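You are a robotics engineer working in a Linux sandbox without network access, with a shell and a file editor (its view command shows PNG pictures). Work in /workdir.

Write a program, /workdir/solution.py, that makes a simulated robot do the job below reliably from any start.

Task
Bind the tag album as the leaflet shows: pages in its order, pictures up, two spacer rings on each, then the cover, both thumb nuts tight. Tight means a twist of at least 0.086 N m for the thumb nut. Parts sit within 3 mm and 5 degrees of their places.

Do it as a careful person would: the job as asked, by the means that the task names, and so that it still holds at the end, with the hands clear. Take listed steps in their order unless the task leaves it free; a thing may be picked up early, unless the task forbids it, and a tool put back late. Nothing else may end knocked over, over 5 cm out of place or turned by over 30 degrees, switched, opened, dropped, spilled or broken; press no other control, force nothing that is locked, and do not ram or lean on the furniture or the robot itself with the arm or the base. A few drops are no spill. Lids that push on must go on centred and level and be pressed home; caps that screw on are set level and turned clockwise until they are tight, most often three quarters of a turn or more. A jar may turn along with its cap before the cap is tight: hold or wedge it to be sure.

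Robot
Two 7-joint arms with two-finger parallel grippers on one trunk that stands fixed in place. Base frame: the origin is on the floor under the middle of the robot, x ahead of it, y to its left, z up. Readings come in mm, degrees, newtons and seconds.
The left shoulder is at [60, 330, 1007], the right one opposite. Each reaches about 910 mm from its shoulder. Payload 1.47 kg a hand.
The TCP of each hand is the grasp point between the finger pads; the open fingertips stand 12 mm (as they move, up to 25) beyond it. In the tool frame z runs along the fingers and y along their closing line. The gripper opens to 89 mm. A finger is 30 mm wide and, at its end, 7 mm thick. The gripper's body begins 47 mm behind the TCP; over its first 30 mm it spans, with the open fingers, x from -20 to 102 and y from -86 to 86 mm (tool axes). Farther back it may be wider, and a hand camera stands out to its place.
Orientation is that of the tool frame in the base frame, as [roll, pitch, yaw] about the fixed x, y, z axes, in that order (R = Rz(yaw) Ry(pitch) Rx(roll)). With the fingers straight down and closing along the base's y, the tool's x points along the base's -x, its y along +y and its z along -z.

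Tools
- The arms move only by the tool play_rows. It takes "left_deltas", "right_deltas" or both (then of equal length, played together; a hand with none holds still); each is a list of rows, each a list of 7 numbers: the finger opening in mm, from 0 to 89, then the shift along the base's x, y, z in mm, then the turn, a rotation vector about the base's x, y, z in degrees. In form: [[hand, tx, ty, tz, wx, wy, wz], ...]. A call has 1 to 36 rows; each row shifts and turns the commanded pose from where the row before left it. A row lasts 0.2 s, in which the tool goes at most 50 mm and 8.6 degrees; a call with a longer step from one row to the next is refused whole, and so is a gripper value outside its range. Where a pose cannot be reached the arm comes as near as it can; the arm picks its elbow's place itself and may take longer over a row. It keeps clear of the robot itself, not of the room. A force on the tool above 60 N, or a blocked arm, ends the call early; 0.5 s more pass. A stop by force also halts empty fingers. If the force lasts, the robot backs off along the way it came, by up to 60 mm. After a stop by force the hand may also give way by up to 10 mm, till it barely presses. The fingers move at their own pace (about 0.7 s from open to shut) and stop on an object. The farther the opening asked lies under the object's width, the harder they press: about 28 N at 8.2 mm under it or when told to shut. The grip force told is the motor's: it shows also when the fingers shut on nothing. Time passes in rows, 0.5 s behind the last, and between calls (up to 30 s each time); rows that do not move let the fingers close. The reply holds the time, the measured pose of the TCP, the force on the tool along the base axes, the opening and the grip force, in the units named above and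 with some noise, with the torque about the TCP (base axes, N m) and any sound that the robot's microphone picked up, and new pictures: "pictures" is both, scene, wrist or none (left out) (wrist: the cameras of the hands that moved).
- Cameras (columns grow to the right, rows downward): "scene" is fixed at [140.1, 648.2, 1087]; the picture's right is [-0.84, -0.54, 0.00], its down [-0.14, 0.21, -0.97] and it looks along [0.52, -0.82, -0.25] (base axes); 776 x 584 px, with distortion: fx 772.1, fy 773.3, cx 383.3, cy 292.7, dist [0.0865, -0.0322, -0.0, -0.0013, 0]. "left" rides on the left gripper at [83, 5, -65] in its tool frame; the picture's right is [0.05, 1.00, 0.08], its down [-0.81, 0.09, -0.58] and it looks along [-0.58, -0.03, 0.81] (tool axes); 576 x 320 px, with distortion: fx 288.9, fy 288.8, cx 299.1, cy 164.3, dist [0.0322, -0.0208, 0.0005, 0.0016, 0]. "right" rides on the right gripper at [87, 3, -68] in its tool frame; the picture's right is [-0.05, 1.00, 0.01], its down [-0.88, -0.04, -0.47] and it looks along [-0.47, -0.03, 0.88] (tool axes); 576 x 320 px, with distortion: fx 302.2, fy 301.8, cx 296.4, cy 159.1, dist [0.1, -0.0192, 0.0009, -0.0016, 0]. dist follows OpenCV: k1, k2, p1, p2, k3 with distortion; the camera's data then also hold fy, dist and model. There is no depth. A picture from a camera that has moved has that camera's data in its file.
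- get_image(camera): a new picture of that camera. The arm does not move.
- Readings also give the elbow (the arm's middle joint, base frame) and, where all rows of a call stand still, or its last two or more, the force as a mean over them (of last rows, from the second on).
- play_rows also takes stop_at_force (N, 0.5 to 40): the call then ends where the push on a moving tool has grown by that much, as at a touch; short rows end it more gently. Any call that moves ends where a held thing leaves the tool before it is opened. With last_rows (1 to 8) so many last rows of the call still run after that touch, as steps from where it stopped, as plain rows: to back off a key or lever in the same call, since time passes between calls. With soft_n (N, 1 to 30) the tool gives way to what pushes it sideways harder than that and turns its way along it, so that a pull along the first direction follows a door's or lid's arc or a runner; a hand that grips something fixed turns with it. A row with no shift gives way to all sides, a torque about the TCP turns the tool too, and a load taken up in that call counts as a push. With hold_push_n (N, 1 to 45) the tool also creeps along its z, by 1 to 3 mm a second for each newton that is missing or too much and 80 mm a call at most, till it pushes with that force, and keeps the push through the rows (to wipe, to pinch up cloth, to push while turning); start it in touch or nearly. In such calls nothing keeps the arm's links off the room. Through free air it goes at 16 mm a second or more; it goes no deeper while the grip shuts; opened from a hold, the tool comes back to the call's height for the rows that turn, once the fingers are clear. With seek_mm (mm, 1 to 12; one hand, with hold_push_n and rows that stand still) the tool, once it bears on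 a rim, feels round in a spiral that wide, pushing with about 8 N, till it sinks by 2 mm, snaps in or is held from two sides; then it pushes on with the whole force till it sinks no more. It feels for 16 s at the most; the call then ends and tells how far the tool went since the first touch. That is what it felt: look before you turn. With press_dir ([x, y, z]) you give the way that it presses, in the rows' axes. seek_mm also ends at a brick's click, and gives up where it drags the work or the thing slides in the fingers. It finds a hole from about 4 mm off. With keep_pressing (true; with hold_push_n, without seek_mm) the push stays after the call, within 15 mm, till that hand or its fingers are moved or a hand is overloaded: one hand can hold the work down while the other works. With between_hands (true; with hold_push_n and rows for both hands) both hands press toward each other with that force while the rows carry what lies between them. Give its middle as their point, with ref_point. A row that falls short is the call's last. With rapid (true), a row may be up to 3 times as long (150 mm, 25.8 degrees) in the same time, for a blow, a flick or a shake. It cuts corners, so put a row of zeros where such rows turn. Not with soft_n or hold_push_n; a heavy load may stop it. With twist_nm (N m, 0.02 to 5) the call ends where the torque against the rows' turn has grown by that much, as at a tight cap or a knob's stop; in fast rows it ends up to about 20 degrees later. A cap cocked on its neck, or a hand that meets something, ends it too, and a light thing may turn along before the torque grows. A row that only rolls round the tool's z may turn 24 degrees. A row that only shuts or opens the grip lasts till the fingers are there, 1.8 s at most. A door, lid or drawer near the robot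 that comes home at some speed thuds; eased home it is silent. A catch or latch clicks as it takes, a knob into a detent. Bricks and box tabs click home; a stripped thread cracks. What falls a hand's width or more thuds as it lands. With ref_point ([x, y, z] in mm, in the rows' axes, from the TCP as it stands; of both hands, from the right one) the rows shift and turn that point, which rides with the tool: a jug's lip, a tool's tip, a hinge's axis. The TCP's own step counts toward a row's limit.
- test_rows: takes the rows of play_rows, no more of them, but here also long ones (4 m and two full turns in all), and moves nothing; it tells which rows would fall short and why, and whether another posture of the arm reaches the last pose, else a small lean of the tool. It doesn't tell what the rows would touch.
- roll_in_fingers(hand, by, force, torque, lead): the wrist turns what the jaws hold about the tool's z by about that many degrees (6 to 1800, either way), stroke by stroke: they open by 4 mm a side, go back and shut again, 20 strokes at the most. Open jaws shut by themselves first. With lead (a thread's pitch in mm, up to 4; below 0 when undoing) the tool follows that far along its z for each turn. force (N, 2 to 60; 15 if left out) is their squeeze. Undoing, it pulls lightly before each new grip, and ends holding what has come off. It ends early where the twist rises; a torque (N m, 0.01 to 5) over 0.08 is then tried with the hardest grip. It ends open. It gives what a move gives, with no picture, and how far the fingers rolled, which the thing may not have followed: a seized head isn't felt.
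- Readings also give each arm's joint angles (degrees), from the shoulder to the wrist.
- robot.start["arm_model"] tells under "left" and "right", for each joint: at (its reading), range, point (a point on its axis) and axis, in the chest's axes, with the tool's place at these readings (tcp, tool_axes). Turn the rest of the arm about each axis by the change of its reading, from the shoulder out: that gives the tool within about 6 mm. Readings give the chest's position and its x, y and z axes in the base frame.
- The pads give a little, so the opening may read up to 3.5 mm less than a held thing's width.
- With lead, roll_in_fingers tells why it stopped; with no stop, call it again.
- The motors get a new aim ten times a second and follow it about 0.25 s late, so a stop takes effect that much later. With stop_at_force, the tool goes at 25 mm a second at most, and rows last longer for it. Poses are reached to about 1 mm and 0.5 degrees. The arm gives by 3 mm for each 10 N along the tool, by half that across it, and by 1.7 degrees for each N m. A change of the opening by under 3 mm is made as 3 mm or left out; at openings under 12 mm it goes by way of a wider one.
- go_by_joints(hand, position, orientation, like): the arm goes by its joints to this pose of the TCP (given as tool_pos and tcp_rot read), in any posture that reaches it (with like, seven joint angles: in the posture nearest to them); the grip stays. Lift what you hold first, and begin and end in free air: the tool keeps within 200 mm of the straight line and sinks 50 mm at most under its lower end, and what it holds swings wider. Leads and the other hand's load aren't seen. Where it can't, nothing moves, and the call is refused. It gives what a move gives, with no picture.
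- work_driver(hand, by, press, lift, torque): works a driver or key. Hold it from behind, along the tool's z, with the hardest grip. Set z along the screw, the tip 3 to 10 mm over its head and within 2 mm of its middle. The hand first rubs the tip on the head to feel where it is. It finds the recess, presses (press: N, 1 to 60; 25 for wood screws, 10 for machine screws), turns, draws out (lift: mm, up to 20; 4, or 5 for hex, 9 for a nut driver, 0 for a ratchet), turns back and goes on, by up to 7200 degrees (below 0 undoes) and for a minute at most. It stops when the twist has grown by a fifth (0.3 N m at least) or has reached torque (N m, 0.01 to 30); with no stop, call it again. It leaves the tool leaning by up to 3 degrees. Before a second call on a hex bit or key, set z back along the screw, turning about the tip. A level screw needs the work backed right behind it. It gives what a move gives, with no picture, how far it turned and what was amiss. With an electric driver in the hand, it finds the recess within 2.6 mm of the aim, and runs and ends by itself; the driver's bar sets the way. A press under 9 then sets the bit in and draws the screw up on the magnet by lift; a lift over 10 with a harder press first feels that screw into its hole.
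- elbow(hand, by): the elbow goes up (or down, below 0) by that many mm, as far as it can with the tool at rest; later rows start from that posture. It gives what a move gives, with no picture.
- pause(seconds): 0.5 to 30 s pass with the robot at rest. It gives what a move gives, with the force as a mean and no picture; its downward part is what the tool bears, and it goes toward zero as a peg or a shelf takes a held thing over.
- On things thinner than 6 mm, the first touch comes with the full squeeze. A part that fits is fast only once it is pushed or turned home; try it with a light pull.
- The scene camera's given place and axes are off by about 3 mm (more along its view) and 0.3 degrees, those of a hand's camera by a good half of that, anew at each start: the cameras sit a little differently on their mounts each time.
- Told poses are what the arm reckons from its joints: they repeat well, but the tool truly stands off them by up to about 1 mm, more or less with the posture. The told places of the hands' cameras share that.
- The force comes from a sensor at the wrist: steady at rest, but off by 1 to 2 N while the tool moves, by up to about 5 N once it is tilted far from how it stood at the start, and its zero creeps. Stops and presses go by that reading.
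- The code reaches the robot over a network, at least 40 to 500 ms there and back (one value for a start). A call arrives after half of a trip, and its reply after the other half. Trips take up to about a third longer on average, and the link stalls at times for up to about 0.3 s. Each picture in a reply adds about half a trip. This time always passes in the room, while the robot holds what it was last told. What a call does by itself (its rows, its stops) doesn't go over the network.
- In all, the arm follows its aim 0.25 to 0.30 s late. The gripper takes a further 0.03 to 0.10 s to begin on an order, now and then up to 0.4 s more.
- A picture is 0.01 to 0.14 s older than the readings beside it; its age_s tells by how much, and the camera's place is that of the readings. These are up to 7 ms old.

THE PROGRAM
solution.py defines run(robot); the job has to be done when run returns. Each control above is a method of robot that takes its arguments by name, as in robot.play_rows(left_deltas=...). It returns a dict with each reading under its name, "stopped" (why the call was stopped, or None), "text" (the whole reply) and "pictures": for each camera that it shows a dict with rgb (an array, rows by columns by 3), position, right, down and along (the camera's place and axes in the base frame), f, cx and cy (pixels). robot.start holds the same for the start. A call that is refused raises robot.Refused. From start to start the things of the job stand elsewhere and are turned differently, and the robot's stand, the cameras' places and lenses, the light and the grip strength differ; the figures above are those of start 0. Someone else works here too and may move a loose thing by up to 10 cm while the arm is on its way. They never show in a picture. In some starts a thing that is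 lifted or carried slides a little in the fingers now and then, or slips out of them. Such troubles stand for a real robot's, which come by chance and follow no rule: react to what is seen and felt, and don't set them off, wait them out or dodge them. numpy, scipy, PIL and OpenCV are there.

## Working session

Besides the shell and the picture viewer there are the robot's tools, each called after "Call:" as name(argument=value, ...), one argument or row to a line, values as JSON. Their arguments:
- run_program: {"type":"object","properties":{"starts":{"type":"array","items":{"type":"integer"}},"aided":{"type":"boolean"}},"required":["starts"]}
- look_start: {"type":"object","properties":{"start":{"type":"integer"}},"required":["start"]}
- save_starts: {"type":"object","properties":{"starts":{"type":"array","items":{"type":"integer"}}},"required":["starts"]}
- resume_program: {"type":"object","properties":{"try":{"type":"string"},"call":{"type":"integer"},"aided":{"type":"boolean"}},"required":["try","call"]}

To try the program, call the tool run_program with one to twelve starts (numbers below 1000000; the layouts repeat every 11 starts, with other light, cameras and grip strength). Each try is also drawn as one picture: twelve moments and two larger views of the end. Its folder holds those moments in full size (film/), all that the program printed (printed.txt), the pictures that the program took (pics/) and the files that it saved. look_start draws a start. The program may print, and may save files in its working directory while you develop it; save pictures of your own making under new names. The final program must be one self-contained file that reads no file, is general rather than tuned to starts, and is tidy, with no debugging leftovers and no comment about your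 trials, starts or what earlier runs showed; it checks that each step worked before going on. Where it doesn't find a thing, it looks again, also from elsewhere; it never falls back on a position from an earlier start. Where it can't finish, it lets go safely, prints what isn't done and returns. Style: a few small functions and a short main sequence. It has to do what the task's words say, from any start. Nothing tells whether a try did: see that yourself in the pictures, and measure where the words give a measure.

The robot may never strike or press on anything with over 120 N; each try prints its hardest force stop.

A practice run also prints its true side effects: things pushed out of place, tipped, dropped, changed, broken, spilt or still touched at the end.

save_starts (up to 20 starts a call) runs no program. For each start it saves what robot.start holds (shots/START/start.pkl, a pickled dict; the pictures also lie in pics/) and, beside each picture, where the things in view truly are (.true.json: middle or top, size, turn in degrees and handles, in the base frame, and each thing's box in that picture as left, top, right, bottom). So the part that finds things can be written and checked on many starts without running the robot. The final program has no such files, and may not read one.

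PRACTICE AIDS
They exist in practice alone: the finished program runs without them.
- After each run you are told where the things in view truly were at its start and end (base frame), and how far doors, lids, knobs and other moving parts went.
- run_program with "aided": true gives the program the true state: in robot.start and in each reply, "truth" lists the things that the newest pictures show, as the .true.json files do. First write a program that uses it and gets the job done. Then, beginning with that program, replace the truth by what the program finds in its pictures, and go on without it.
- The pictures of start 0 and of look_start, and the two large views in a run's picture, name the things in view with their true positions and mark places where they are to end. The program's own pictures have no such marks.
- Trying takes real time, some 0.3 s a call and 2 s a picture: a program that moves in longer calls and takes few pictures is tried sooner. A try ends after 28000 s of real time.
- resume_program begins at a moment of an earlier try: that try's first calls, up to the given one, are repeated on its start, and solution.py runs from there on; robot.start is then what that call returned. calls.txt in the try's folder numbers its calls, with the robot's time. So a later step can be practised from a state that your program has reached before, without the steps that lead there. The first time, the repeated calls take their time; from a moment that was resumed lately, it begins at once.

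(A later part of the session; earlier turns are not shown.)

View /workdir/tmp/z.png

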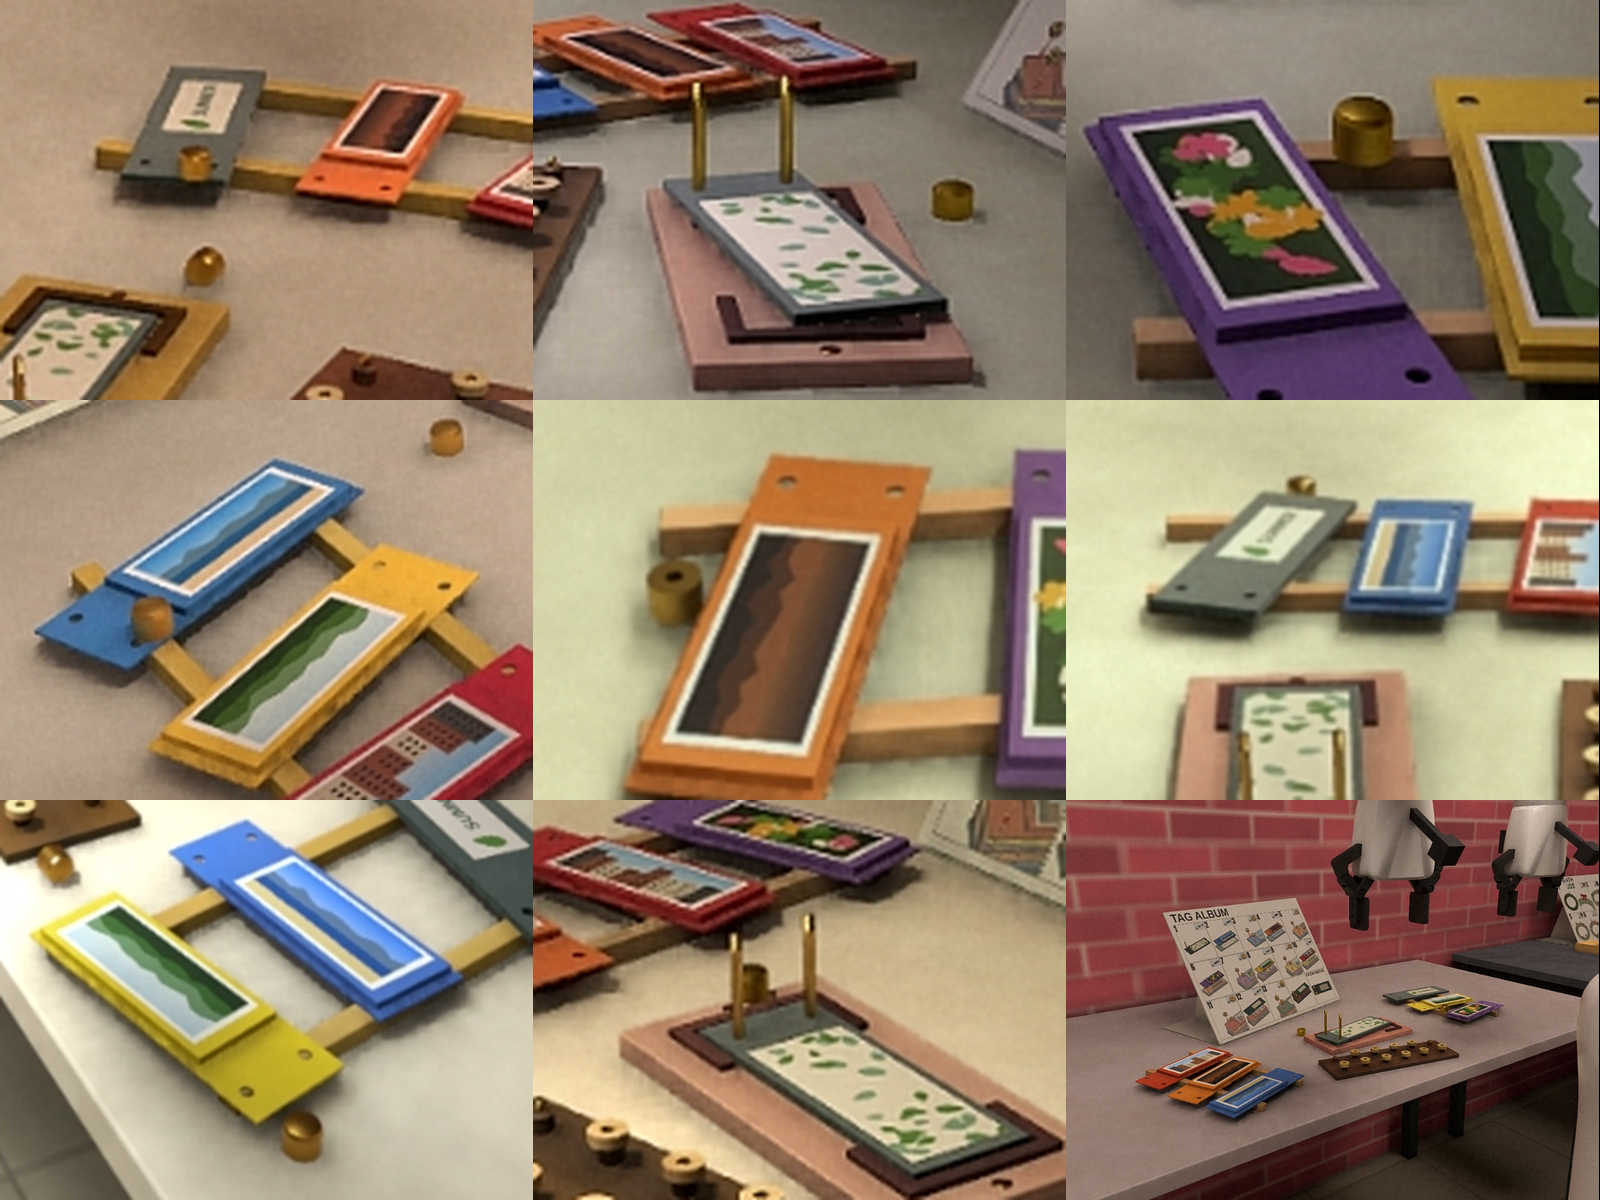

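View /workdir/tmp/scenes3.png

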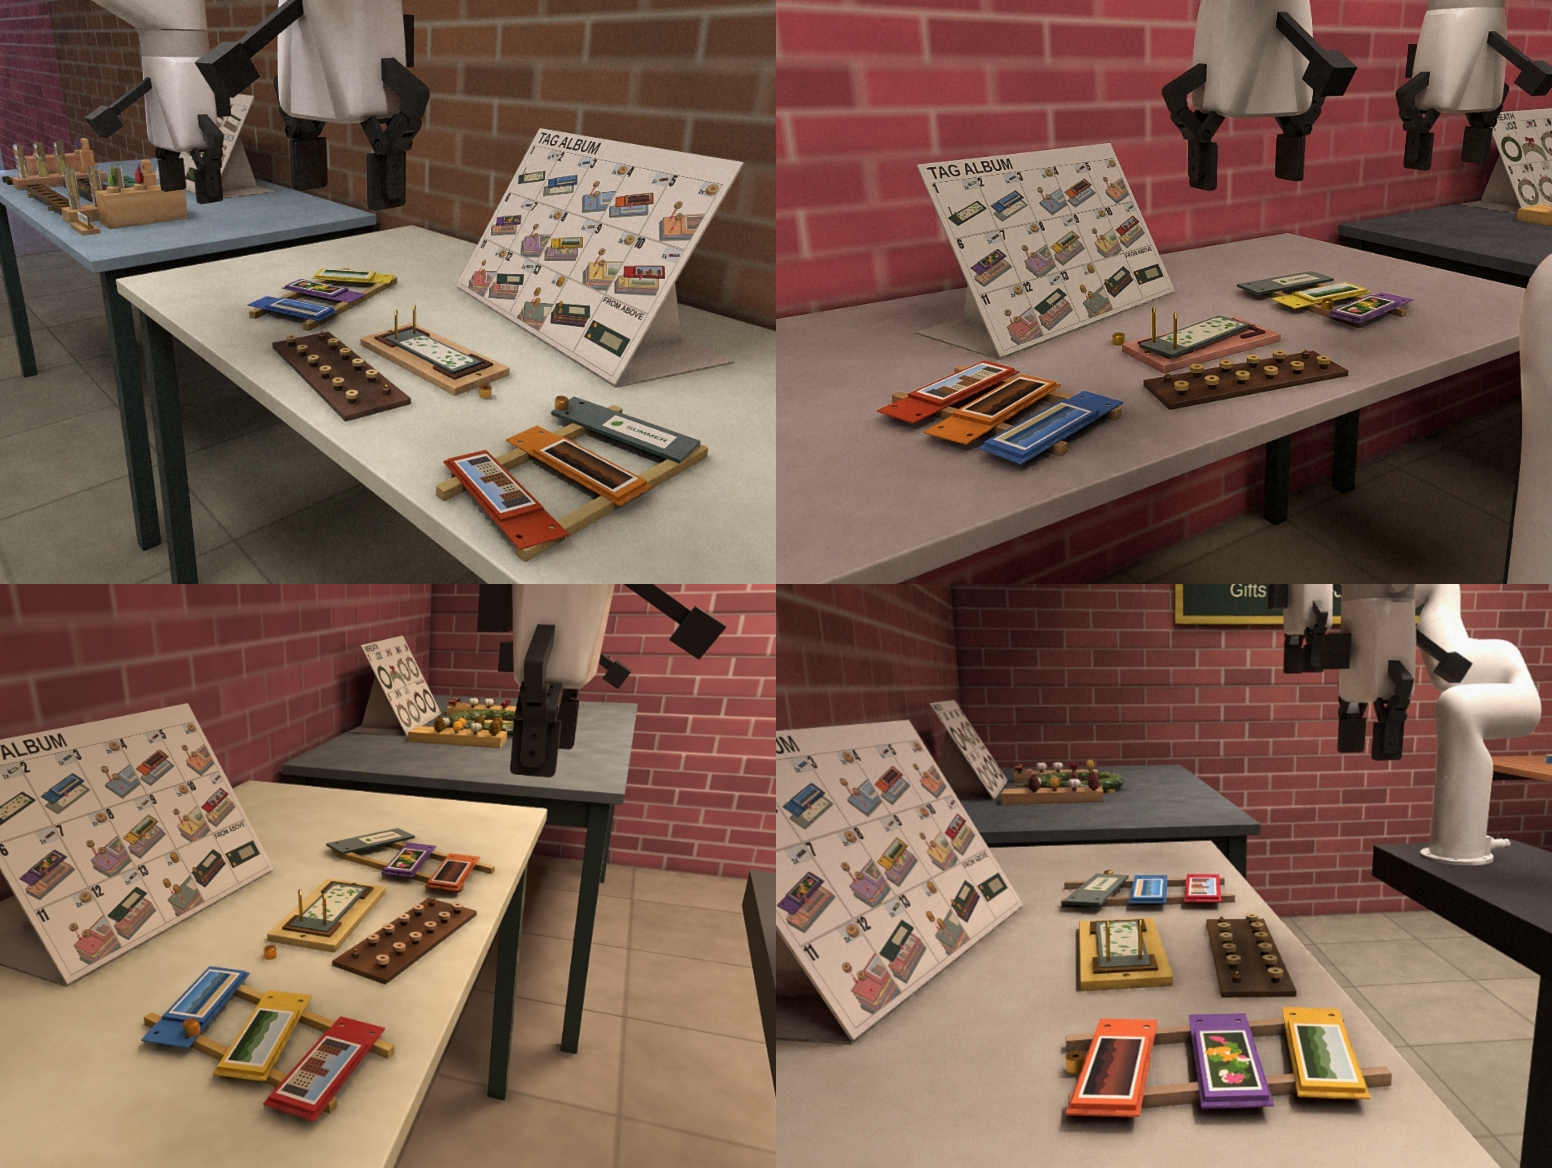

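```bash
cd /workdir && cat > tmp/ortho0.py <<'E'
import pickle,numpy as np,cv2,json
def proj(p,P):
    d=np.asarray(P,float)-p['position']
    z=d@p['along'];x=d@p['right']/z;y=d@p['down']/z
    k1,k2,p1,p2,k3=p['dist'];r=x*x+y*y;g=1+k1*r+k2*r*r
    u=(x*g+2*p1*x*y+p2*(r+2*x*x))*p['f']+p['cx'];v=(y*g+p1*(r+2*y*y)+2*p2*x*y)*p['fy']+p['cy']
    u[(r>2.5)|(z<0)]=-9
    return u,v
ims=[]
for s in range(11):
    st=pickle.load(open(f'shots/{s}/start.pkl','rb'))
    T=json.load(open(f'shots/{s}/pics/000_scene.true.json'))['things']
    z=[t for t in T if 'page' in t['name']][0]['foot_top_z'][0]+3
    X,Y=np.meshgrid(np.arange(1000,450,-1/0.65),np.arange(600,-600,-1/0.65),indexing='ij')
    p=st['pictures']['scene']
    u,v=proj(p,np.dstack([X,Y,X*0+z]))
    im=cv2.remap(p['rgb'],u.astype('f4'),v.astype('f4'),cv2.INTER_LINEAR)[...,::-1].copy()
    f=lambda x,y:(int((600-y)*.65),int((1000-x)*.65))
    for sy in (330,-330): cv2.circle(im,f(60,sy),int(720*.65),(0,255,0),1)
    for x in range(500,1000,100): cv2.line(im,f(x,600),f(x,-600),(255,255,255),1) if 0 else cv2.putText(im,str(x),f(x,600),0,.4,(255,255,255))
    for y in range(-500,600,100): cv2.putText(im,'|'+str(y),f(460,y),0,.4,(255,255,255))
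    cv2.putText(im,str(s),(740,20),0,.7,(255,255,255))
    ims.append(im)
ims.append(ims[0]*0)
cv2.imwrite('tmp/o0.png',np.vstack([np.hstack(ims[i:i+2]) for i in (0,2,4)]))
cv2.imwrite('tmp/o1.png',np.vstack([np.hstack(ims[i:i+2]) for i in (6,8,10)]))
E
python3 tmp/ortho0.py; python3 -c "
import pickle,numpy as np
from scipy.spatial.transform import Rotation as R
np.set_printoptions(precision=2,suppress=True,linewidth=200)
for s in range(20):
    st=pickle.load(open(f'shots/{s}/start.pkl','rb'))
    o=[]
    for h in ('left','right'):
        M=R.from_euler('xyz',st[h+'_tcp_rot'],degrees=True).as_matrix();p=st['pictures'][h]
        o+=[(M.T@(p['position']-st[h+'_tool_pos'])).round(),M.T@p['along'],p['f'],p['rgb'].shape[:2]]
    print(s,*o)
"
```

```text
0 [ 82.   5. -64.] [-0.58 -0.03  0.81] 288.9 (320, 576) [ 87.   4. -67.] [-0.47 -0.03  0.88] 302.2 (320, 576)
1 [ 85.  -0. -68.] [-0.47  0.03  0.88] 324.6 (320, 576) [ 93.   5. -69.] [-0.5   0.07  0.86] 304.9 (320, 576)
2 [ 90.   0. -68.] [-0.48  0.02  0.88] 304.5 (320, 576) [ 93.   0. -67.] [-0.53  0.06  0.84] 327.2 (320, 576)
3 [ 84.  -1. -66.] [-0.53 -0.03  0.85] 321.7 (320, 576) [ 87.   2. -70.] [-0.55  0.    0.83] 300.6 (320, 576)
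4 [ 82.  -2. -64.] [-0.5   0.06  0.86] 284.9 (320, 576) [ 90.   2. -63.] [-0.51  0.06  0.86] 307.2 (320, 576)
5 [ 92.   5. -68.] [-0.56 -0.06  0.83] 279.6 (320, 576) [ 90.  -3. -68.] [-0.45  0.06  0.89] 294.5 (320, 576)
6 [ 90.  -0. -64.] [-0.5  -0.07  0.87] 290.8 (320, 576) [ 92.  -4. -69.] [-0.53  0.06  0.85] 295.2 (320, 576)
7 [ 84.   5. -64.] [-0.53  0.07  0.85] 314.6 (320, 576) [ 86.   4. -67.] [-0.56 -0.04  0.82] 312.2 (320, 576)
8 [ 84.  -1. -68.] [-0.51 -0.05  0.86] 271.6 (320, 576) [ 88.   3. -70.] [-0.56  0.03  0.83] 282.1 (320, 576)
9 [ 89.   1. -63.] [-0.58  0.01  0.81] 333.6 (320, 576) [ 88.  -2. -68.] [-0.58  0.04  0.82] 307.5 (320, 576)
10 [ 86.   4. -65.] [-0.51 -0.04  0.86] 290.8 (320, 576) [ 94.   1. -69.] [-0.49 -0.02  0.87] 319.0 (320, 576)
11 [ 91.   3. -68.] [-0.51  0.01  0.86] 285.7 (320, 576) [ 88.  -1. -70.] [-0.56  0.05  0.83] 302.5 (320, 576)
12 [ 91.   5. -66.] [-0.48 -0.05  0.88] 291.6 (320, 576) [ 82.  -1. -65.] [-0.55 -0.01  0.83] 331.5 (320, 576)
13 [ 85.   4. -64.] [-0.56  0.06  0.83] 319.5 (320, 576) [ 92.   2. -70.] [-0.58  0.03  0.82] 272.1 (320, 576)
14 [ 88.   3. -65.] [-0.46  0.05  0.89] 283.7 (320, 576) [ 83.   2. -64.] [-0.54 -0.02  0.84] 277.2 (320, 576)
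15 [ 91.   2. -66.] [-0.57  0.03  0.82] 303.6 (320, 576) [ 85.   1. -68.] [-0.58 -0.04  0.82] 302.8 (320, 576)
16 [ 92.  -3. -67.] [-0.59  0.    0.81] 323.1 (320, 576) [ 88.   1. -64.] [-0.57 -0.05  0.82] 276.8 (320, 576)
17 [ 92.  -6. -66.] [-0.57  0.05  0.82] 262.2 (320, 576) [ 90.   4. -64.] [-0.51  0.    0.86] 301.2 (320, 576)
18 [ 91.   1. -69.] [-0.45 -0.02  0.89] 286.8 (320, 576) [ 86.   0. -68.] [-0.56  0.02  0.83] 270.8 (320, 576)
19 [ 94.  -1. -68.] [-0.46 -0.05  0.89] 328.8 (320, 576) [ 87.  -4. -68.] [-0.54 -0.07  0.84] 327.6 (320, 576)
```

View /workdir/tmp/o0.png

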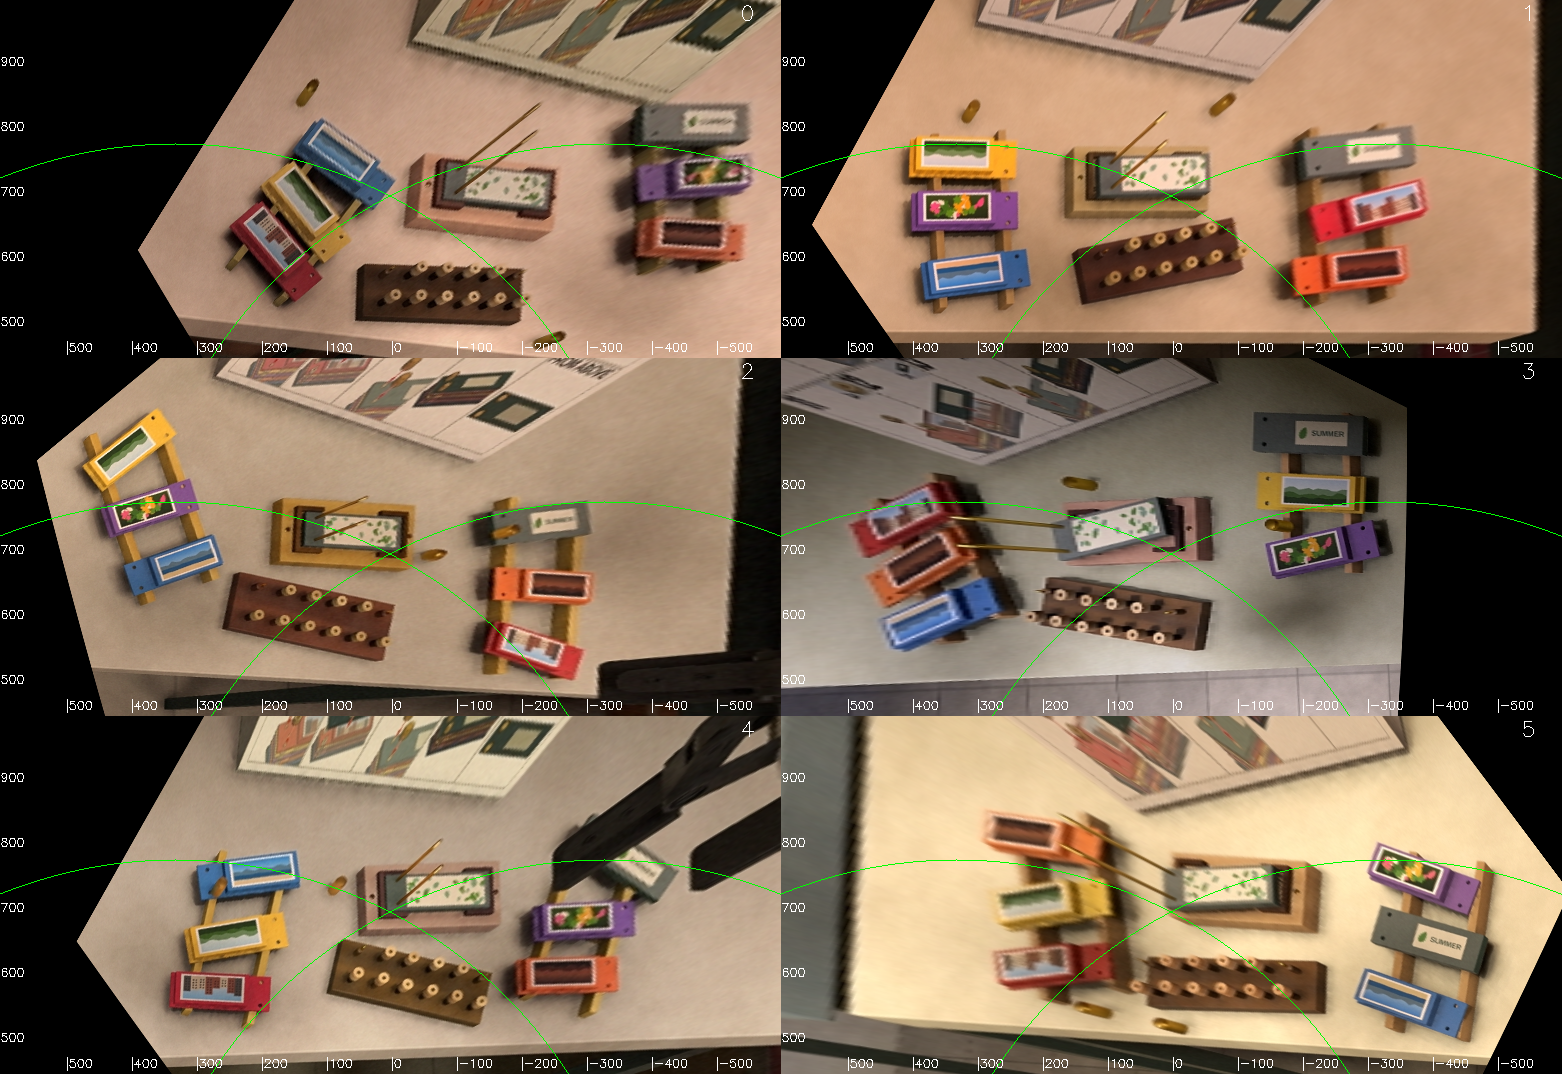

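View /workdir/tmp/o1.png

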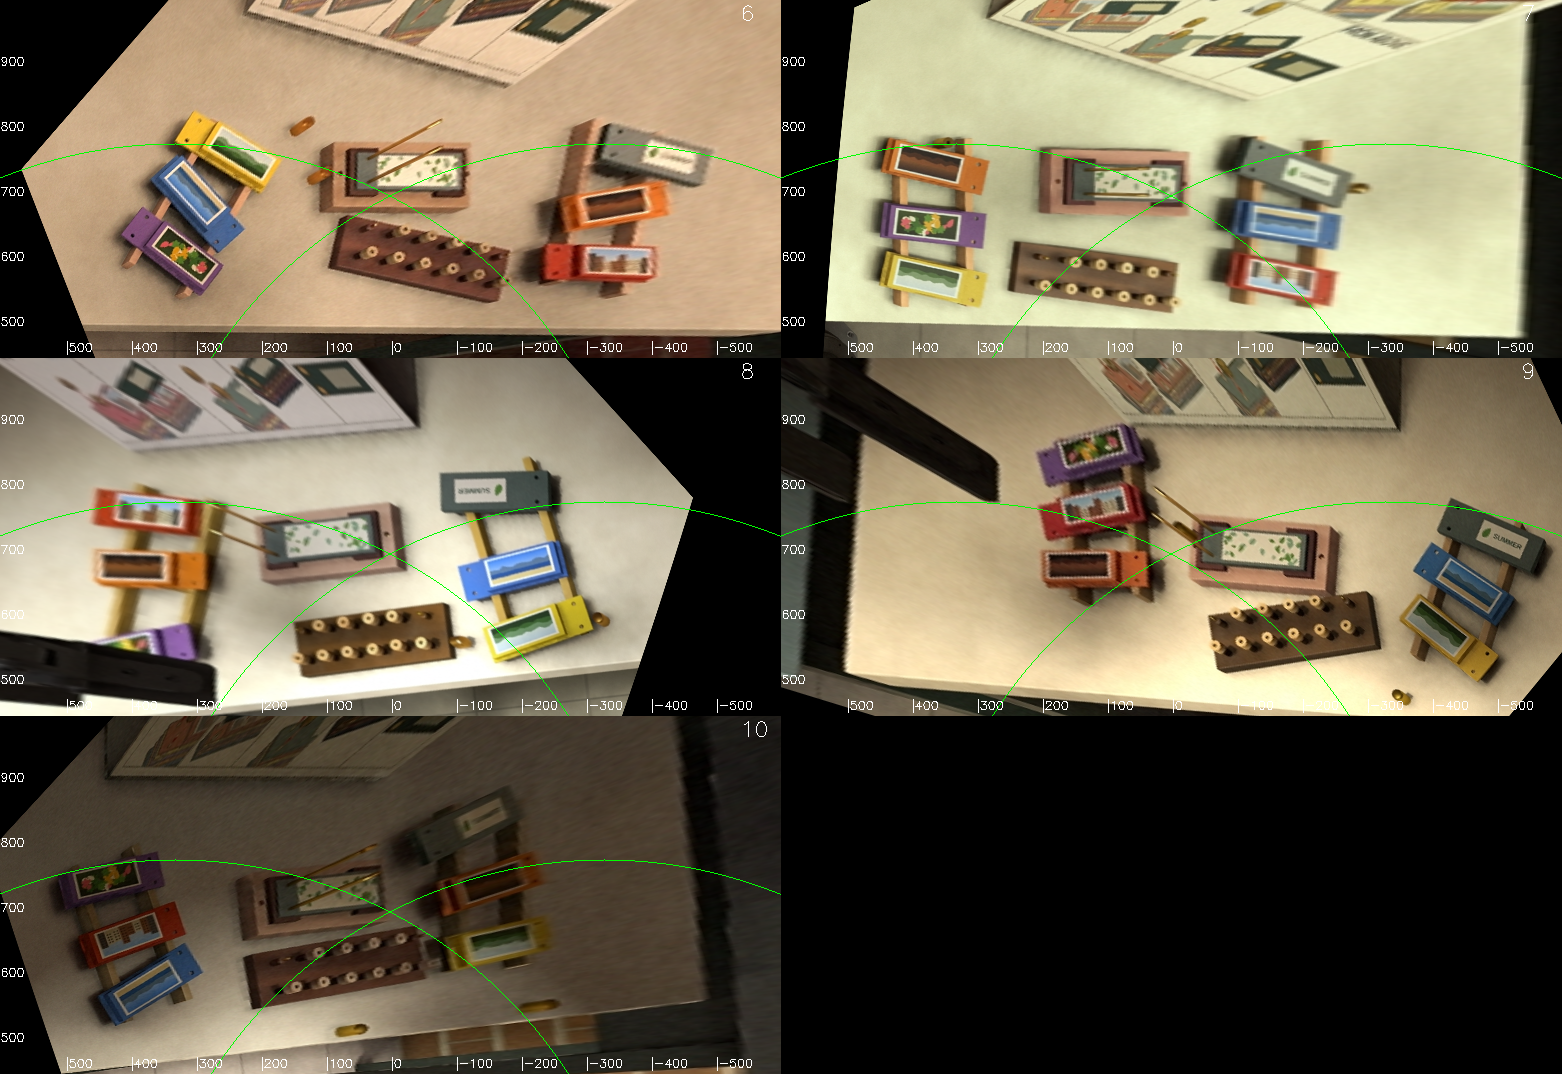

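```bash
cd /workdir && cat > solution.py <<'E'
import numpy as np, time, os, pickle
from scipy.spatial.transform import Rotation as Rot
DOWN=np.diag([-1.,1,-1])
def run(robot):
    S={'r':robot.start}
    log=[]
    def pose(h):
        r=S['r'];return np.array(r[h+'_tool_pos']),Rot.from_euler('xyz',r[h+'_tcp_rot'],degrees=True).as_matrix()
    def move(h,p,R,w,pic=True,**k):
        p0,R0=pose(h);d=np.array(p)-p0;rv=Rot.from_matrix(R@R0.T).as_rotvec(degrees=True)
        n=int(max(1,np.ceil(np.linalg.norm(d)/35),np.ceil(np.linalg.norm(rv)/8)))
        t=time.time()
        r=robot.play_rows(**{h+'_deltas':[[w,*(d/n),*(rv/n)]]*n},**({'pictures':'wrist'} if pic else {}),**k)
        S['r']=r;log.append(r)
        p1,R1=pose(h)
        print(len(log),h,'t',r['t'],'real %.1f'%(time.time()-t),'err',(p1-p).round(2),Rot.from_matrix(R1@R.T).as_rotvec(degrees=True).round(2),r['stopped'],r[h+'_joint angles'],r[h+'_wrist_force'],r[h+'_wrist_torque'],r[h+'_width'],r[h+'_grip_force'])
        return r
    def ori(yaw,tilt): return Rot.from_euler('yz',[-tilt,yaw],degrees=True).as_matrix()@DOWN
    print(os.getcwd(),os.cpu_count())
    r=move('left',[560,150,950],ori(0,0),89);print(r['text']);print(r.keys())
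    move('right',[560,-300,950],ori(0,0),89)
    move('right',[600,-120,900],ori(0,0),89)
    move('right',[700,-105,860],ori(0,0),89)
    move('right',[700,-105,860],ori(0,0),89)
    move('right',[715,-105,850],ori(15,10),40)
    move('right',[715,-105,850],ori(15,10),16)
    move('right',[715,-105,850],ori(15,10),0)
    r=robot.get_image(camera='scene');print(r.keys(),r['text']);log.append(r)
    move('right',[715,-160,850],ori(-90,0),54)
    move('right',[715,-160,820],ori(-90,0),70)
    r=robot.get_image(camera='scene');log.append(r)
    move('right',[600,-160,880],ori(0,0),70)
    move('right',[580,-154,810],ori(0,0),40)
    move('right',[500,-245,810],ori(0,0),40)
    move('right',[632,-461,850],ori(90,0),80)
    move('right',[632,-461,795],ori(90,0),80)
    move('right',[600,-200,1000],ori(0,25),89)
    r=move('right',[700,-200,1000],ori(0,25),89)
    r=robot.pause(seconds=1);print(r['text'])
    r=robot.pause(seconds=1);print(r['text'])
    move('right',[700,-330,900],ori(0,0),89,pic=False)
    r=robot.test_rows(right_deltas=[[89,0,0,-100,0,0,0]]+[[89,4,0,0,0,0,0]]*25);print(r)
    for x in (740,760,765,770,775,780,785,790,700):
        r=move('right',[x,-330,830],ori(0,0),89,pic=False)
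        if x==790: print(r['text'])
    pickle.dump(log,open('log.pkl','wb'))
E
```

```text
(no output)
```

Call:
run_program(
  starts=[0],
  aided=true,
)

```text
start 0: the program ran to its end; ended at 45 s after 32 calls; force stops 0; side effects: none; picture: runs/002_start0/film.png
truly, at the start (base frame, mm): blue page middle [751.0, 69.0, 758.0], turned 53.0 degrees; spacer ring middle [580.0, -154.0, 761.0], turned 109.0 degrees; spacer ring middle [582.0, -116.0, 761.0], turned -96.0 degrees; orange page middle [632.0, -461.0, 758.0], turned 87.0 degrees; spacer ring middle [583.0, -76.0, 761.0], turned 71.0 degrees; spacer ring middle [585.0, -37.0, 761.0], turned -75.0 degrees; purple page middle [726.0, -460.0, 758.0], turned -86.0 degrees; spacer ring middle [535.0, -192.0, 761.0], turned 76.0 degrees; spacer ring middle [537.0, -154.0, 761.0], turned 96.0 degrees; yellow page middle [677.0, 128.0, 758.0], turned 39.0 degrees; spacer ring middle [538.0, -114.0, 761.0], turned -86.0 degrees; spacer ring middle [540.0, -74.0, 761.0], turned 106.0 degrees; red page middle [616.0, 174.0, 758.0], turned 41.0 degrees; spacer ring middle [541.0, -35.0, 761.0], turned -104.0 degrees; spacer ring middle [542.0, 3.0, 761.0], turned 94.0 degrees; front cover middle [808.0, -458.0, 757.0], turned -90.0 degrees
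truly, at the end (base frame, mm): blue page middle [751.0, 69.0, 758.0], turned 53.0 degrees; spacer ring middle [580.0, -154.0, 761.0], turned 109.0 degrees; spacer ring middle [582.0, -116.0, 761.0], turned -96.0 degrees; orange page middle [632.0, -461.0, 758.0], turned 87.0 degrees; spacer ring middle [583.0, -76.0, 761.0], turned 71.0 degrees; spacer ring middle [585.0, -37.0, 761.0], turned -75.0 degrees; purple page middle [726.0, -460.0, 758.0], turned -86.0 degrees; spacer ring middle [535.0, -192.0, 761.0], turned 76.0 degrees; spacer ring middle [537.0, -154.0, 761.0], turned 96.0 degrees; yellow page middle [677.0, 128.0, 758.0], turned 39.0 degrees; spacer ring middle [538.0, -114.0, 761.0], turned -86.0 degrees; spacer ring middle [540.0, -74.0, 761.0], turned 106.0 degrees; red page middle [616.0, 174.0, 758.0], turned 41.0 degrees; spacer ring middle [541.0, -35.0, 761.0], turned -104.0 degrees; spacer ring middle [542.0, 3.0, 761.0], turned 94.0 degrees; front cover middle [808.0, -458.0, 757.0], turned -90.0 degrees
', 'centre': [808.0, -458.0, 757.0], 'size': [159.0, 56.0, 5.0], 'yaw': -90.0, 'tilt': 0, 'foot_top_z': [755.0, 760.0]}], 'pictures': {}}
21 right t 36.9 real 1.2 err [0.1 0.4 0. ] [ 0.   0.1 -0.1] None [147.2, -86.7, -82.7, 59.1, -90.9, 98.0, -153.5] [-0.4, 0.1, 0.1] [-0.03, -0.05, 0.0] 88.8 0.1
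22 right t 37.7 real 0.5 err [-0.4 -1.8  0. ] [0.1 0.2 0.2] None [154.0, -85.9, -83.5, 47.2, -91.3, 97.7, -158.9] [-0.2, -0.9, 0.0] [0.08, -0.04, -0.01] 88.8 0.0
23 right t 38.6 real 0.6 err [ 0.   1.2 -0.2] [-0.4 -0.2 -0.1] None [155.9, -85.7, -84.0, 44.7, -91.7, 97.3, -159.2] [-0.4, 0.1, 0.1] [-0.01, -0.07, 0.0] 88.8 0.1
24 right t 39.4 real 0.6 err [ 0.2 -0.6 -0.4] [-0.   0.1  0.4] None [159.0, -85.5, -84.1, 38.9, -91.7, 97.3, -162.3] [0.0, -0.3, 0.0] [0.04, 0.0, -0.02] 88.8 0.1
25 right t 40.3 real 0.6 err [-0.2  0.7  1. ] [ 0.   0.1 -0.1] None [162.3, -85.1, -84.4, 33.5, -91.9, 97.3, -164.0] [-0.4, -0.3, -0.2] [0.05, -0.06, -0.01] 88.8 0.0
26 right t 41.2 real 0.9 err [-0.2 -1.  -0.6] [ 0.2 -0.4 -0.2] None [165.1, -85.0, -84.6, 28.4, -92.3, 96.5, -166.2] [-0.1, -0.7, -0.1] [0.09, -0.01, -0.01] 88.8 0.2
27 right t 42.2 real 0.7 err [-4.9 -0.1  0. ] [ 0.2 -0.4 -0.2] None [166.1, -84.9, -84.6, 26.8, -92.4, 96.6, -166.8] [-0.2, -0.2, 0.0] [0.02, -0.03, -0.02] 88.8 0.1
28 right t 43.2 real 0.7 err [-9.9 -0.1  0. ] [ 0.2 -0.4 -0.1] None [166.0, -84.9, -84.6, 27.0, -92.3, 96.6, -166.8] [-0.2, -0.2, -0.1] [0.02, -0.04, -0.01] 88.8 0.1
t: 43.2
left_tool_pos: [559.9, 150.5, 949.8]
left_tcp_rot: [-180.0, 0.0, 179.9]
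left_wrist_force: [-0.1, 0.1, 0.2]
left_wrist_torque: [-0.02, -0.01, -0.01]
left_width: 88.8
left_grip_force: 0.0
left_joint angles: [34.3, 12.9, -16.0, 104.3, 3.9, 63.3, -163.1]
left_elbow: [162.8, 277.2, 1280.9]
right_tool_pos: [780.1, -330.1, 830.0]
right_tcp_rot: [179.8, 0.4, 179.9]
right_wrist_force: [-0.2, -0.2, -0.1]
right_wrist_torque: [0.02, -0.04, -0.01]
right_width: 88.8
right_grip_force: 0.1
right_joint angles: [166.0, -84.9, -84.6, 27.0, -92.3, 96.6, -166.8]
right_elbow: [355.0, -350.0, 1037.9]
right hand out of reach, approached as far as the arm can: row 1 (row 1: the arm is stretched; short by 10.0 mm and 0.0 degrees)
right joints allow a turn about the tool's z of: [340.0, -10.0]
chest position: [-0.1, 0.1, 1007.0]
chest axes: [[1.0, 0.0, 0.0], [0.0, 1.0, 0.0], [0.0, 0.0, 1.0]]
29 right t 44.6 real 0.9 err [-0.3  0.  -0.3] [-0.1  0.  -0. ] None [137.1, -86.8, -83.0, 75.6, -88.7, 97.6, -147.0] [-0.2, -0.4, -0.2] [0.05, -0.03, -0.01] 88.8 0.1
```

```bash
cd /workdir; ls runs/002_start0 runs/002_start0/pics | head -60; cut -c1-330 runs/002_start0/printed.txt | head -100; head -5 runs/002_start0/calls.txt | cut -c1-300
```

```text
runs/002_start0:
calls.txt
film
film.png
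log.pkl
pics
printed.txt
solution.py

runs/002_start0/pics:
000_left.json
000_left.png
000_right.json
000_right.png
000_scene.json
000_scene.png
001_left.json
001_left.png
002_right.json
002_right.png
003_right.json
003_right.png
005_right.json
005_right.png
006_right.json
006_right.png
007_right.json
007_right.png
008_right.json
008_right.png
009_right.json
009_right.png
011_scene.json
011_scene.png
012_right.json
012_right.png
013_right.json
013_right.png
014_scene.json
014_scene.png
015_right.json
015_right.png
016_right.json
016_right.png
017_right.json
017_right.png
019_right.json
019_right.png
020_right.json
020_right.png
021_right.json
021_right.png
022_right.json
022_right.png
/workdir/runs/002_start0 2
1 left t 2.0 real 1.6 err [ 0.5  0.7 -0.1] [ 0.   0.1 -0.1] None [34.4, 13.0, -16.1, 104.1, 4.1, 63.4, -163.2] [-0.3, -0.5, 0.6] [0.06, -0.04, -0.01] 88.8 0.0
t: 2.0
left_tool_pos: [560.5, 150.7, 949.9]
left_tcp_rot: [-180.0, -0.1, 179.9]
left_wrist_force: [-0.3, -0.5, 0.6]
left_wrist_torque: [0.06, -0.04, -0.01]
left_width: 88.8
left_grip_force: 0.0
left_joint angles: [34.4, 13.0, -16.1, 104.1, 4.1, 63.4, -163.2]
left_elbow: [162.8, 277.2, 1280.9]
right_tool_pos: [387.0, -254.5, 1059.6]
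right_tcp_rot: [179.9, 0.0, 179.8]
right_wrist_force: [-0.1, -0.3, 0.2]
right_wrist_torque: [0.03, -0.01, -0.01]
right_width: 88.8
right_grip_force: 0.1
right_joint angles: [62.9, -37.2, -36.4, 127.1, -21.0, 84.7, -145.2]
right_elbow: [22.0, -472.0, 1266.1]
left joints allow a turn about the tool's z of: [10.0, -360.0]
chest position: [-0.1, -0.0, 1007.0]
chest axes: [[1.0, 0.0, 0.0], [0.0, 1.0, 0.0001], [0.0, -0.0001, 1.0]]
dict_keys(['stopped', 'text', 't', 'left_tool_pos', 'left_tcp_rot', 'left_wrist_force', 'left_wrist_torque', 'left_width', 'left_grip_force', 'left_joint angles', 'left_elbow', 'right_tool_pos', 'right_tcp_rot', 'right_wrist_force', 'right_wrist_torque', 'right_width', 'right_grip_force', 'right_joint angles', 'right_elbow', "le
2 right t 4.5 real 2.0 err [-0.1  0.3 -0.3] [ 0.   0.2 -0.2] None [112.5, -51.1, -85.6, 107.6, -51.4, 82.5, -140.9] [-0.1, -0.1, -0.1] [0.0, 0.0, 0.0] 88.8 0.0
3 right t 6.4 real 1.4 err [ 0.3 -0.6 -0.2] [0.1 0.1 0.2] None [147.9, -55.0, -101.7, 92.0, -54.6, 79.3, -127.4] [-0.1, -0.4, -0.3] [0.05, -0.02, 0.0] 88.8 0.0
4 right t 7.8 real 1.4 err [0.1 0.6 0. ] [-0.2 -0.   0.2] None [169.1, -67.5, -112.0, 58.7, -59.5, 84.6, -138.3] [0.1, 0.1, 0.0] [-0.01, 0.0, 0.0] 88.8 0.1
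5 right t 8.6 real 0.9 err [-0.6 -0.8  0.5] [-0.2 -0.2 -0.3] None [168.6, -67.2, -112.0, 59.6, -59.5, 84.2, -137.5] [0.1, 0.1, -0.2] [-0.02, 0.01, -0.01] 88.8 0.2
6 right t 9.8 real 1.1 err [0.  0.3 0.7] [0.26 0.17 0.25] None [160.8, -66.8, -109.8, 72.1, -66.6, 71.3, -147.7] [-0.1, -0.2, -0.1] [0.01, -0.03, 0.0] 39.6 0.0
7 right t 10.8 real 1.0 err [-0.1  0.3 -0.7] [-0.07 -0.12 -0.22] None [160.9, -66.7, -110.1, 72.4, -66.9, 71.2, -146.9] [-0.1, 0.1, -0.3] [-0.02, -0.01, 0.0] 15.6 0.0
8 right t 12.2 real 1.1 err [ 0.2 -0.3  0.2] [-0.07 -0.12  0.18] None [160.9, -66.7, -109.9, 72.3, -66.9, 71.3, -147.5] [0.2, -0.2, -0.2] [0.02, 0.01, 0.0] 0.0 22.0
dict_keys(['stopped', 'text', 'taken', 'truth', 'pictures']) taken
10 right t 15.7 real 2.7 err [ 0.7 -0.6  0. ] [ 0.2 -0.4 -0.3] None [164.7, -63.7, -119.9, 62.0, -52.3, 78.9, -53.9] [-0.1, 0.0, -0.1] [0.0, -0.02, 0.0] 53.6 0.1
11 right t 16.7 real 1.1 err [-0.7  0.3 -0.2] [-0.3  0.4  0.3] None [165.2, -66.2, -120.9, 62.3, -53.7, 77.3, -53.8] [-0.2, -0.1, -0.4] [0.0, -0.03, -0.01] 69.6 0.0
13 right t 19.8 real 2.2 err [ 0.3  0.4 -0.1] [ 0.2  0.2 -0. ] None [141.0, -57.9, -99.4, 96.7, -58.2, 78.4, -128.3] [-0.1, 0.0, -0.4] [-0.01, -0.04, 0.0] 69.6 0.1
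14 right t 21.1 real 1.2 err [ 0.   0.5 -0.2] [ 0.1  0.1 -0. ] None [140.5, -61.4, -104.2, 104.0, -64.0, 71.0, -123.5] [-0.3, -0.2, -0.1] [0.02, -0.05, 0.01] 39.6 0.1
15 right t 22.6 real 1.4 err [0.1 0.3 0.5] [ 0.2 -0.  -0. ] None [114.4, -56.7, -95.7, 127.3, -64.9, 66.3, -125.3] [-0.3, -0.4, 0.0] [0.04, -0.04, -0.01] 39.6 0.1
16 right t 24.4 real 1.9 err [-72.9 119.6 -22.2] [  0.27   0.1  -50.1 ] None [109.8, -76.6, -87.6, 114.5, -76.7, 86.4, -175.8] [-0.3, -0.3, -0.4] [0.04, -0.04, -0.02] 79.6 0.0
17 right t 25.3 real 1.0 err [-72.  116.1  31. ] [  0.06  -0.37 -49.1 ] None [111.5, -92.9, -78.8, 114.2, -88.4, 101.3, -175.4] [-0.3, -0.3, -0.2] [0.04, -0.05, 0.0] 79.6 0.1
18 right t 27.3 real 1.6 err [ 0.7 -1.   0.9] [ 0.55  0.3  -0.45] None [126.8, -80.2, -65.2, 114.0, -92.6, 96.6, -118.2] [0.1, -0.2, -0.3] [0.0, -0.02, 0.01] 88.8 0.1
19 right t 29.3 real 1.6 err [-0.4  0.4  0.2] [-0.18 -0.3   0.32] None [138.8, -78.5, -71.3, 92.5, -97.7, 92.5, -128.8] [-0.2, -0.2, -0.2] [0.02, -0.05, 0.01] 88.8 0.0
t: 30.9
left_tool_pos: [559.9, 150.9, 949.5]
left_tcp_rot: [-180.0, 0.0, 180.0]
left_wrist_force: [-0.1, 0.2, 0.2]
left_mean force: [-0.02, 0.07, 0.1]
left_wrist_torque: [-0.02, -0.02, -0.01]
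left_width: 88.8
left_grip_force: 0.1
left_joint angles: [34.4, 12.9, -16.0, 104.3, 3.9, 63.3, -163.1]
left_elbow: [162.8, 277.2, 1280.9]
right_tool_pos: [699.6, -199.6, 1000.2]
right_tcp_rot: [-179.8, 25.3, -179.6]
right_wrist_force: [-0.3, -0.3, -0.2]
right_mean force: [-0.15, -0.29, -0.24]
right_wrist_torque: [0.02, -0.05, 0.01]
right_width: 88.8
right_grip_force: 0.1
right_joint angles: [138.8, -78.5, -71.3, 92.5, -97.7, 92.5, -128.8]
right_elbow: [306.0, -479.9, 1082.1]
chest position: [-0.1, 0.1, 1007.0]
chest axes: [[1.0, 0.0, 0.0], [0.0, 1.0, 0.0], [0.0, 0.0, 1.0]]
t: 32.5
left_tool_pos: [559.9, 150.9, 949.5]
left_tcp_rot: [-180.0, 0.0, 180.0]
left_wrist_force: [0.0, 0.1, 0.2]
left_mean force: [-0.07, 0.08, 0.1]
left_wrist_torque: [-0.01, 0.0, 0.0]
left_width: 88.8
left_grip_force: 0.0
left_joint angles: [34.4, 12.9, -16.0, 104.3, 3.9, 63.3, -163.1]
left_elbow: [162.8, 277.2, 1280.9]
right_tool_pos: [699.6, -199.5, 1000.2]
right_tcp_rot: [-179.8, 25.3, -179.6]
right_wrist_force: [-0.2, -0.4, -0.2]
right_mean force: [-0.17, -0.27, -0.24]
right_wrist_torque: [0.03, -0.03, 0.02]
right_width: 88.8
right_grip_force: 0.2
right_joint angles: [138.8, -78.5, -71.3, 92.5, -97.7, 92.5, -128.8]
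right_elbow: [306.0, -479.9, 1082.1]
chest position: [-0.1, 0.1, 1007.0]
chest axes: [[1.0, 0.0, 0.0], [0.0, 1.0, 0.0], [0.0, 0.0, 1.0]]
20 right t 34.8 real 1.5 err [0.2 0.4 0.2] [ 0.   0.1 -0.1] None [140.0, -82.6, -77.0, 70.4, -87.1, 104.8, -148.3] [-0.2, -0.2, 0.0] [0.02, -0.04, 0.0] 88.8 0.1
{'stopped': None, 'text': 'right hand would fall short: row 22, 23, 24, 25, 26 (row 22: the arm is stretched; short by 3.0 mm and 0.0 degrees; no clear posture reaches the last pose from here; it does with the tool turned by [21.0, -21.0, 0.0] degrees about the base axes)', 'right hand would fall short': 'row 22, 23, 24, 25, 26 
21 right t 36.9 real 1.2 err [0.1 0.4 0. ] [ 0.   0.1 -0.1] None [147.2, -86.7, -82.7, 59.1, -90.9, 98.0, -153.5] [-0.4, 0.1, 0.1] [-0.03, -0.05, 0.0] 88.8 0.1
22 right t 37.7 real 0.5 err [-0.4 -1.8  0. ] [0.1 0.2 0.2] None [154.0, -85.9, -83.5, 47.2, -91.3, 97.7, -158.9] [-0.2, -0.9, 0.0] [0.08, -0.04, -0.01] 88.8 0.0
23 right t 38.6 real 0.6 err [ 0.   1.2 -0.2] [-0.4 -0.2 -0.1] None [155.9, -85.7, -84.0, 44.7, -91.7, 97.3, -159.2] [-0.4, 0.1, 0.1] [-0.01, -0.07, 0.0] 88.8 0.1
24 right t 39.4 real 0.6 err [ 0.2 -0.6 -0.4] [-0.   0.1  0.4] None [159.0, -85.5, -84.1, 38.9, -91.7, 97.3, -162.3] [0.0, -0.3, 0.0] [0.04, 0.0, -0.02] 88.8 0.1
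25 right t 40.3 real 0.6 err [-0.2  0.7  1. ] [ 0.   0.1 -0.1] None [162.3, -85.1, -84.4, 33.5, -91.9, 97.3, -164.0] [-0.4, -0.3, -0.2] [0.05, -0.06, -0.01] 88.8 0.0
26 right t 41.2 real 0.9 err [-0.2 -1.  -0.6] [ 0.2 -0.4 -0.2] None [165.1, -85.0, -84.6, 28.4, -92.3, 96.5, -166.2] [-0.1, -0.7, -0.1] [0.09, -0.01, -0.01] 88.8 0.2
27 right t 42.2 real 0.7 err [-4.9 -0.1  0. ] [ 0.2 -0.4 -0.2] None [166.1, -84.9, -84.6, 26.8, -92.4, 96.6, -166.8] [-0.2, -0.2, 0.0] [0.02, -0.03, -0.02] 88.8 0.1
28 right t 43.2 real 0.7 err [-9.9 -0.1  0. ] [ 0.2 -0.4 -0.1] None [166.0, -84.9, -84.6, 27.0, -92.3, 96.6, -166.8] [-0.2, -0.2, -0.1] [0.02, -0.04, -0.01] 88.8 0.1
t: 43.2
left_tool_pos: [559.9, 150.5, 949.8]
left_tcp_rot: [-180.0, 0.0, 179.9]
left_wrist_force: [-0.1, 0.1, 0.2]
left_wrist_torque: [-0.02, -0.01, -0.01]
left_width: 88.8
left_grip_force: 0.0
left_joint angles: [34.3, 12.9, -16.0, 104.3, 3.9, 63.3, -163.1]
1 2.0 s play_rows
2 4.5 s play_rows
3 6.4 s play_rows
4 7.8 s play_rows
5 8.6 s play_rows
```

```bash
cd /workdir && cat > tmp/mont.py <<'E'
import sys,glob,cv2,numpy as np,os
def mont(files,out,cols=3,scale=1.0):
    ims=[]
    for f in files:
        im=cv2.imread(f) if isinstance(f,str) else f
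        im=cv2.resize(im,(int(576*scale),int(320*scale)),interpolation=cv2.INTER_CUBIC if scale>=1 else cv2.INTER_AREA)
        if isinstance(f,str): cv2.putText(im,os.path.basename(f),(4,14),0,.5,(0,255,0))
        ims.append(im)
    while len(ims)%cols: ims.append(ims[0]*0)
    cv2.imwrite(out,np.vstack([np.hstack(ims[i:i+cols]) for i in range(0,len(ims),cols)]))
if __name__=='__main__':
    mont(sys.argv[3:],'tmp/m.png',int(sys.argv[1]),float(sys.argv[2]))
E
python3 tmp/mont.py 3 1 $(ls runs/002_start0/pics/*_{left,right}.png | grep -v /000_ | sort); grep -A3 "^16 right" runs/002_start0/printed.txt | cut -c1-100; python3 -c "
import pickle
l=pickle.load(open('runs/002_start0/log.pkl','rb'))
print(l[15]['text'][-600:]); print(list(l[15].keys()))"
```

```text
16 right t 24.4 real 1.9 err [-72.9 119.6 -22.2] [  0.27   0.1  -50.1 ] None [109.8, -76.6, -87.6, 1
17 right t 25.3 real 1.0 err [-72.  116.1  31. ] [  0.06  -0.37 -49.1 ] None [111.5, -92.9, -78.8, 1
18 right t 27.3 real 1.6 err [ 0.7 -1.   0.9] [ 0.55  0.3  -0.45] None [126.8, -80.2, -65.2, 114.0, 
19 right t 29.3 real 1.6 err [-0.4  0.4  0.2] [-0.18 -0.3   0.32] None [138.8, -78.5, -71.3, 92.5, -
7.8]
right_tcp_rot: [179.8, 0.2, -140.1]
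right_wrist_force: [-0.3, -0.3, -0.4]
right_wrist_torque: [0.04, -0.04, -0.02]
right_width: 79.6
right_grip_force: 0.0
right_joint angles: [109.8, -76.6, -87.6, 114.5, -76.7, 86.4, -175.8]
right_elbow: [206.0, -580.2, 1077.1]
right hand out of reach, approached as far as the arm can: row 6 (row 6: joint 7 at its end (1 is at the shoulder); short by 14.0 mm and 5.0 degrees)
right joints allow a turn about the tool's z of: [360.0, 0.0]
chest position: [-0.0, -0.0, 1007.0]
chest axes: [[1.0, -0.0001, -0.0001], [0.0001, 1.0, 0.0001], [0.0001, -0.0001, 1.0]]
['stopped', 'text', 't', 'left_tool_pos', 'left_tcp_rot', 'left_wrist_force', 'left_wrist_torque', 'left_width', 'left_grip_force', 'left_joint angles', 'left_elbow', 'right_tool_pos', 'right_tcp_rot', 'right_wrist_force', 'right_wrist_torque', 'right_width', 'right_grip_force', 'right_joint angles', 'right_elbow', 'right hand out of reach, approached as far as the arm can', "right joints allow a turn about the tool's z of", 'chest position', 'chest axes', 'truth', 'pictures']
```

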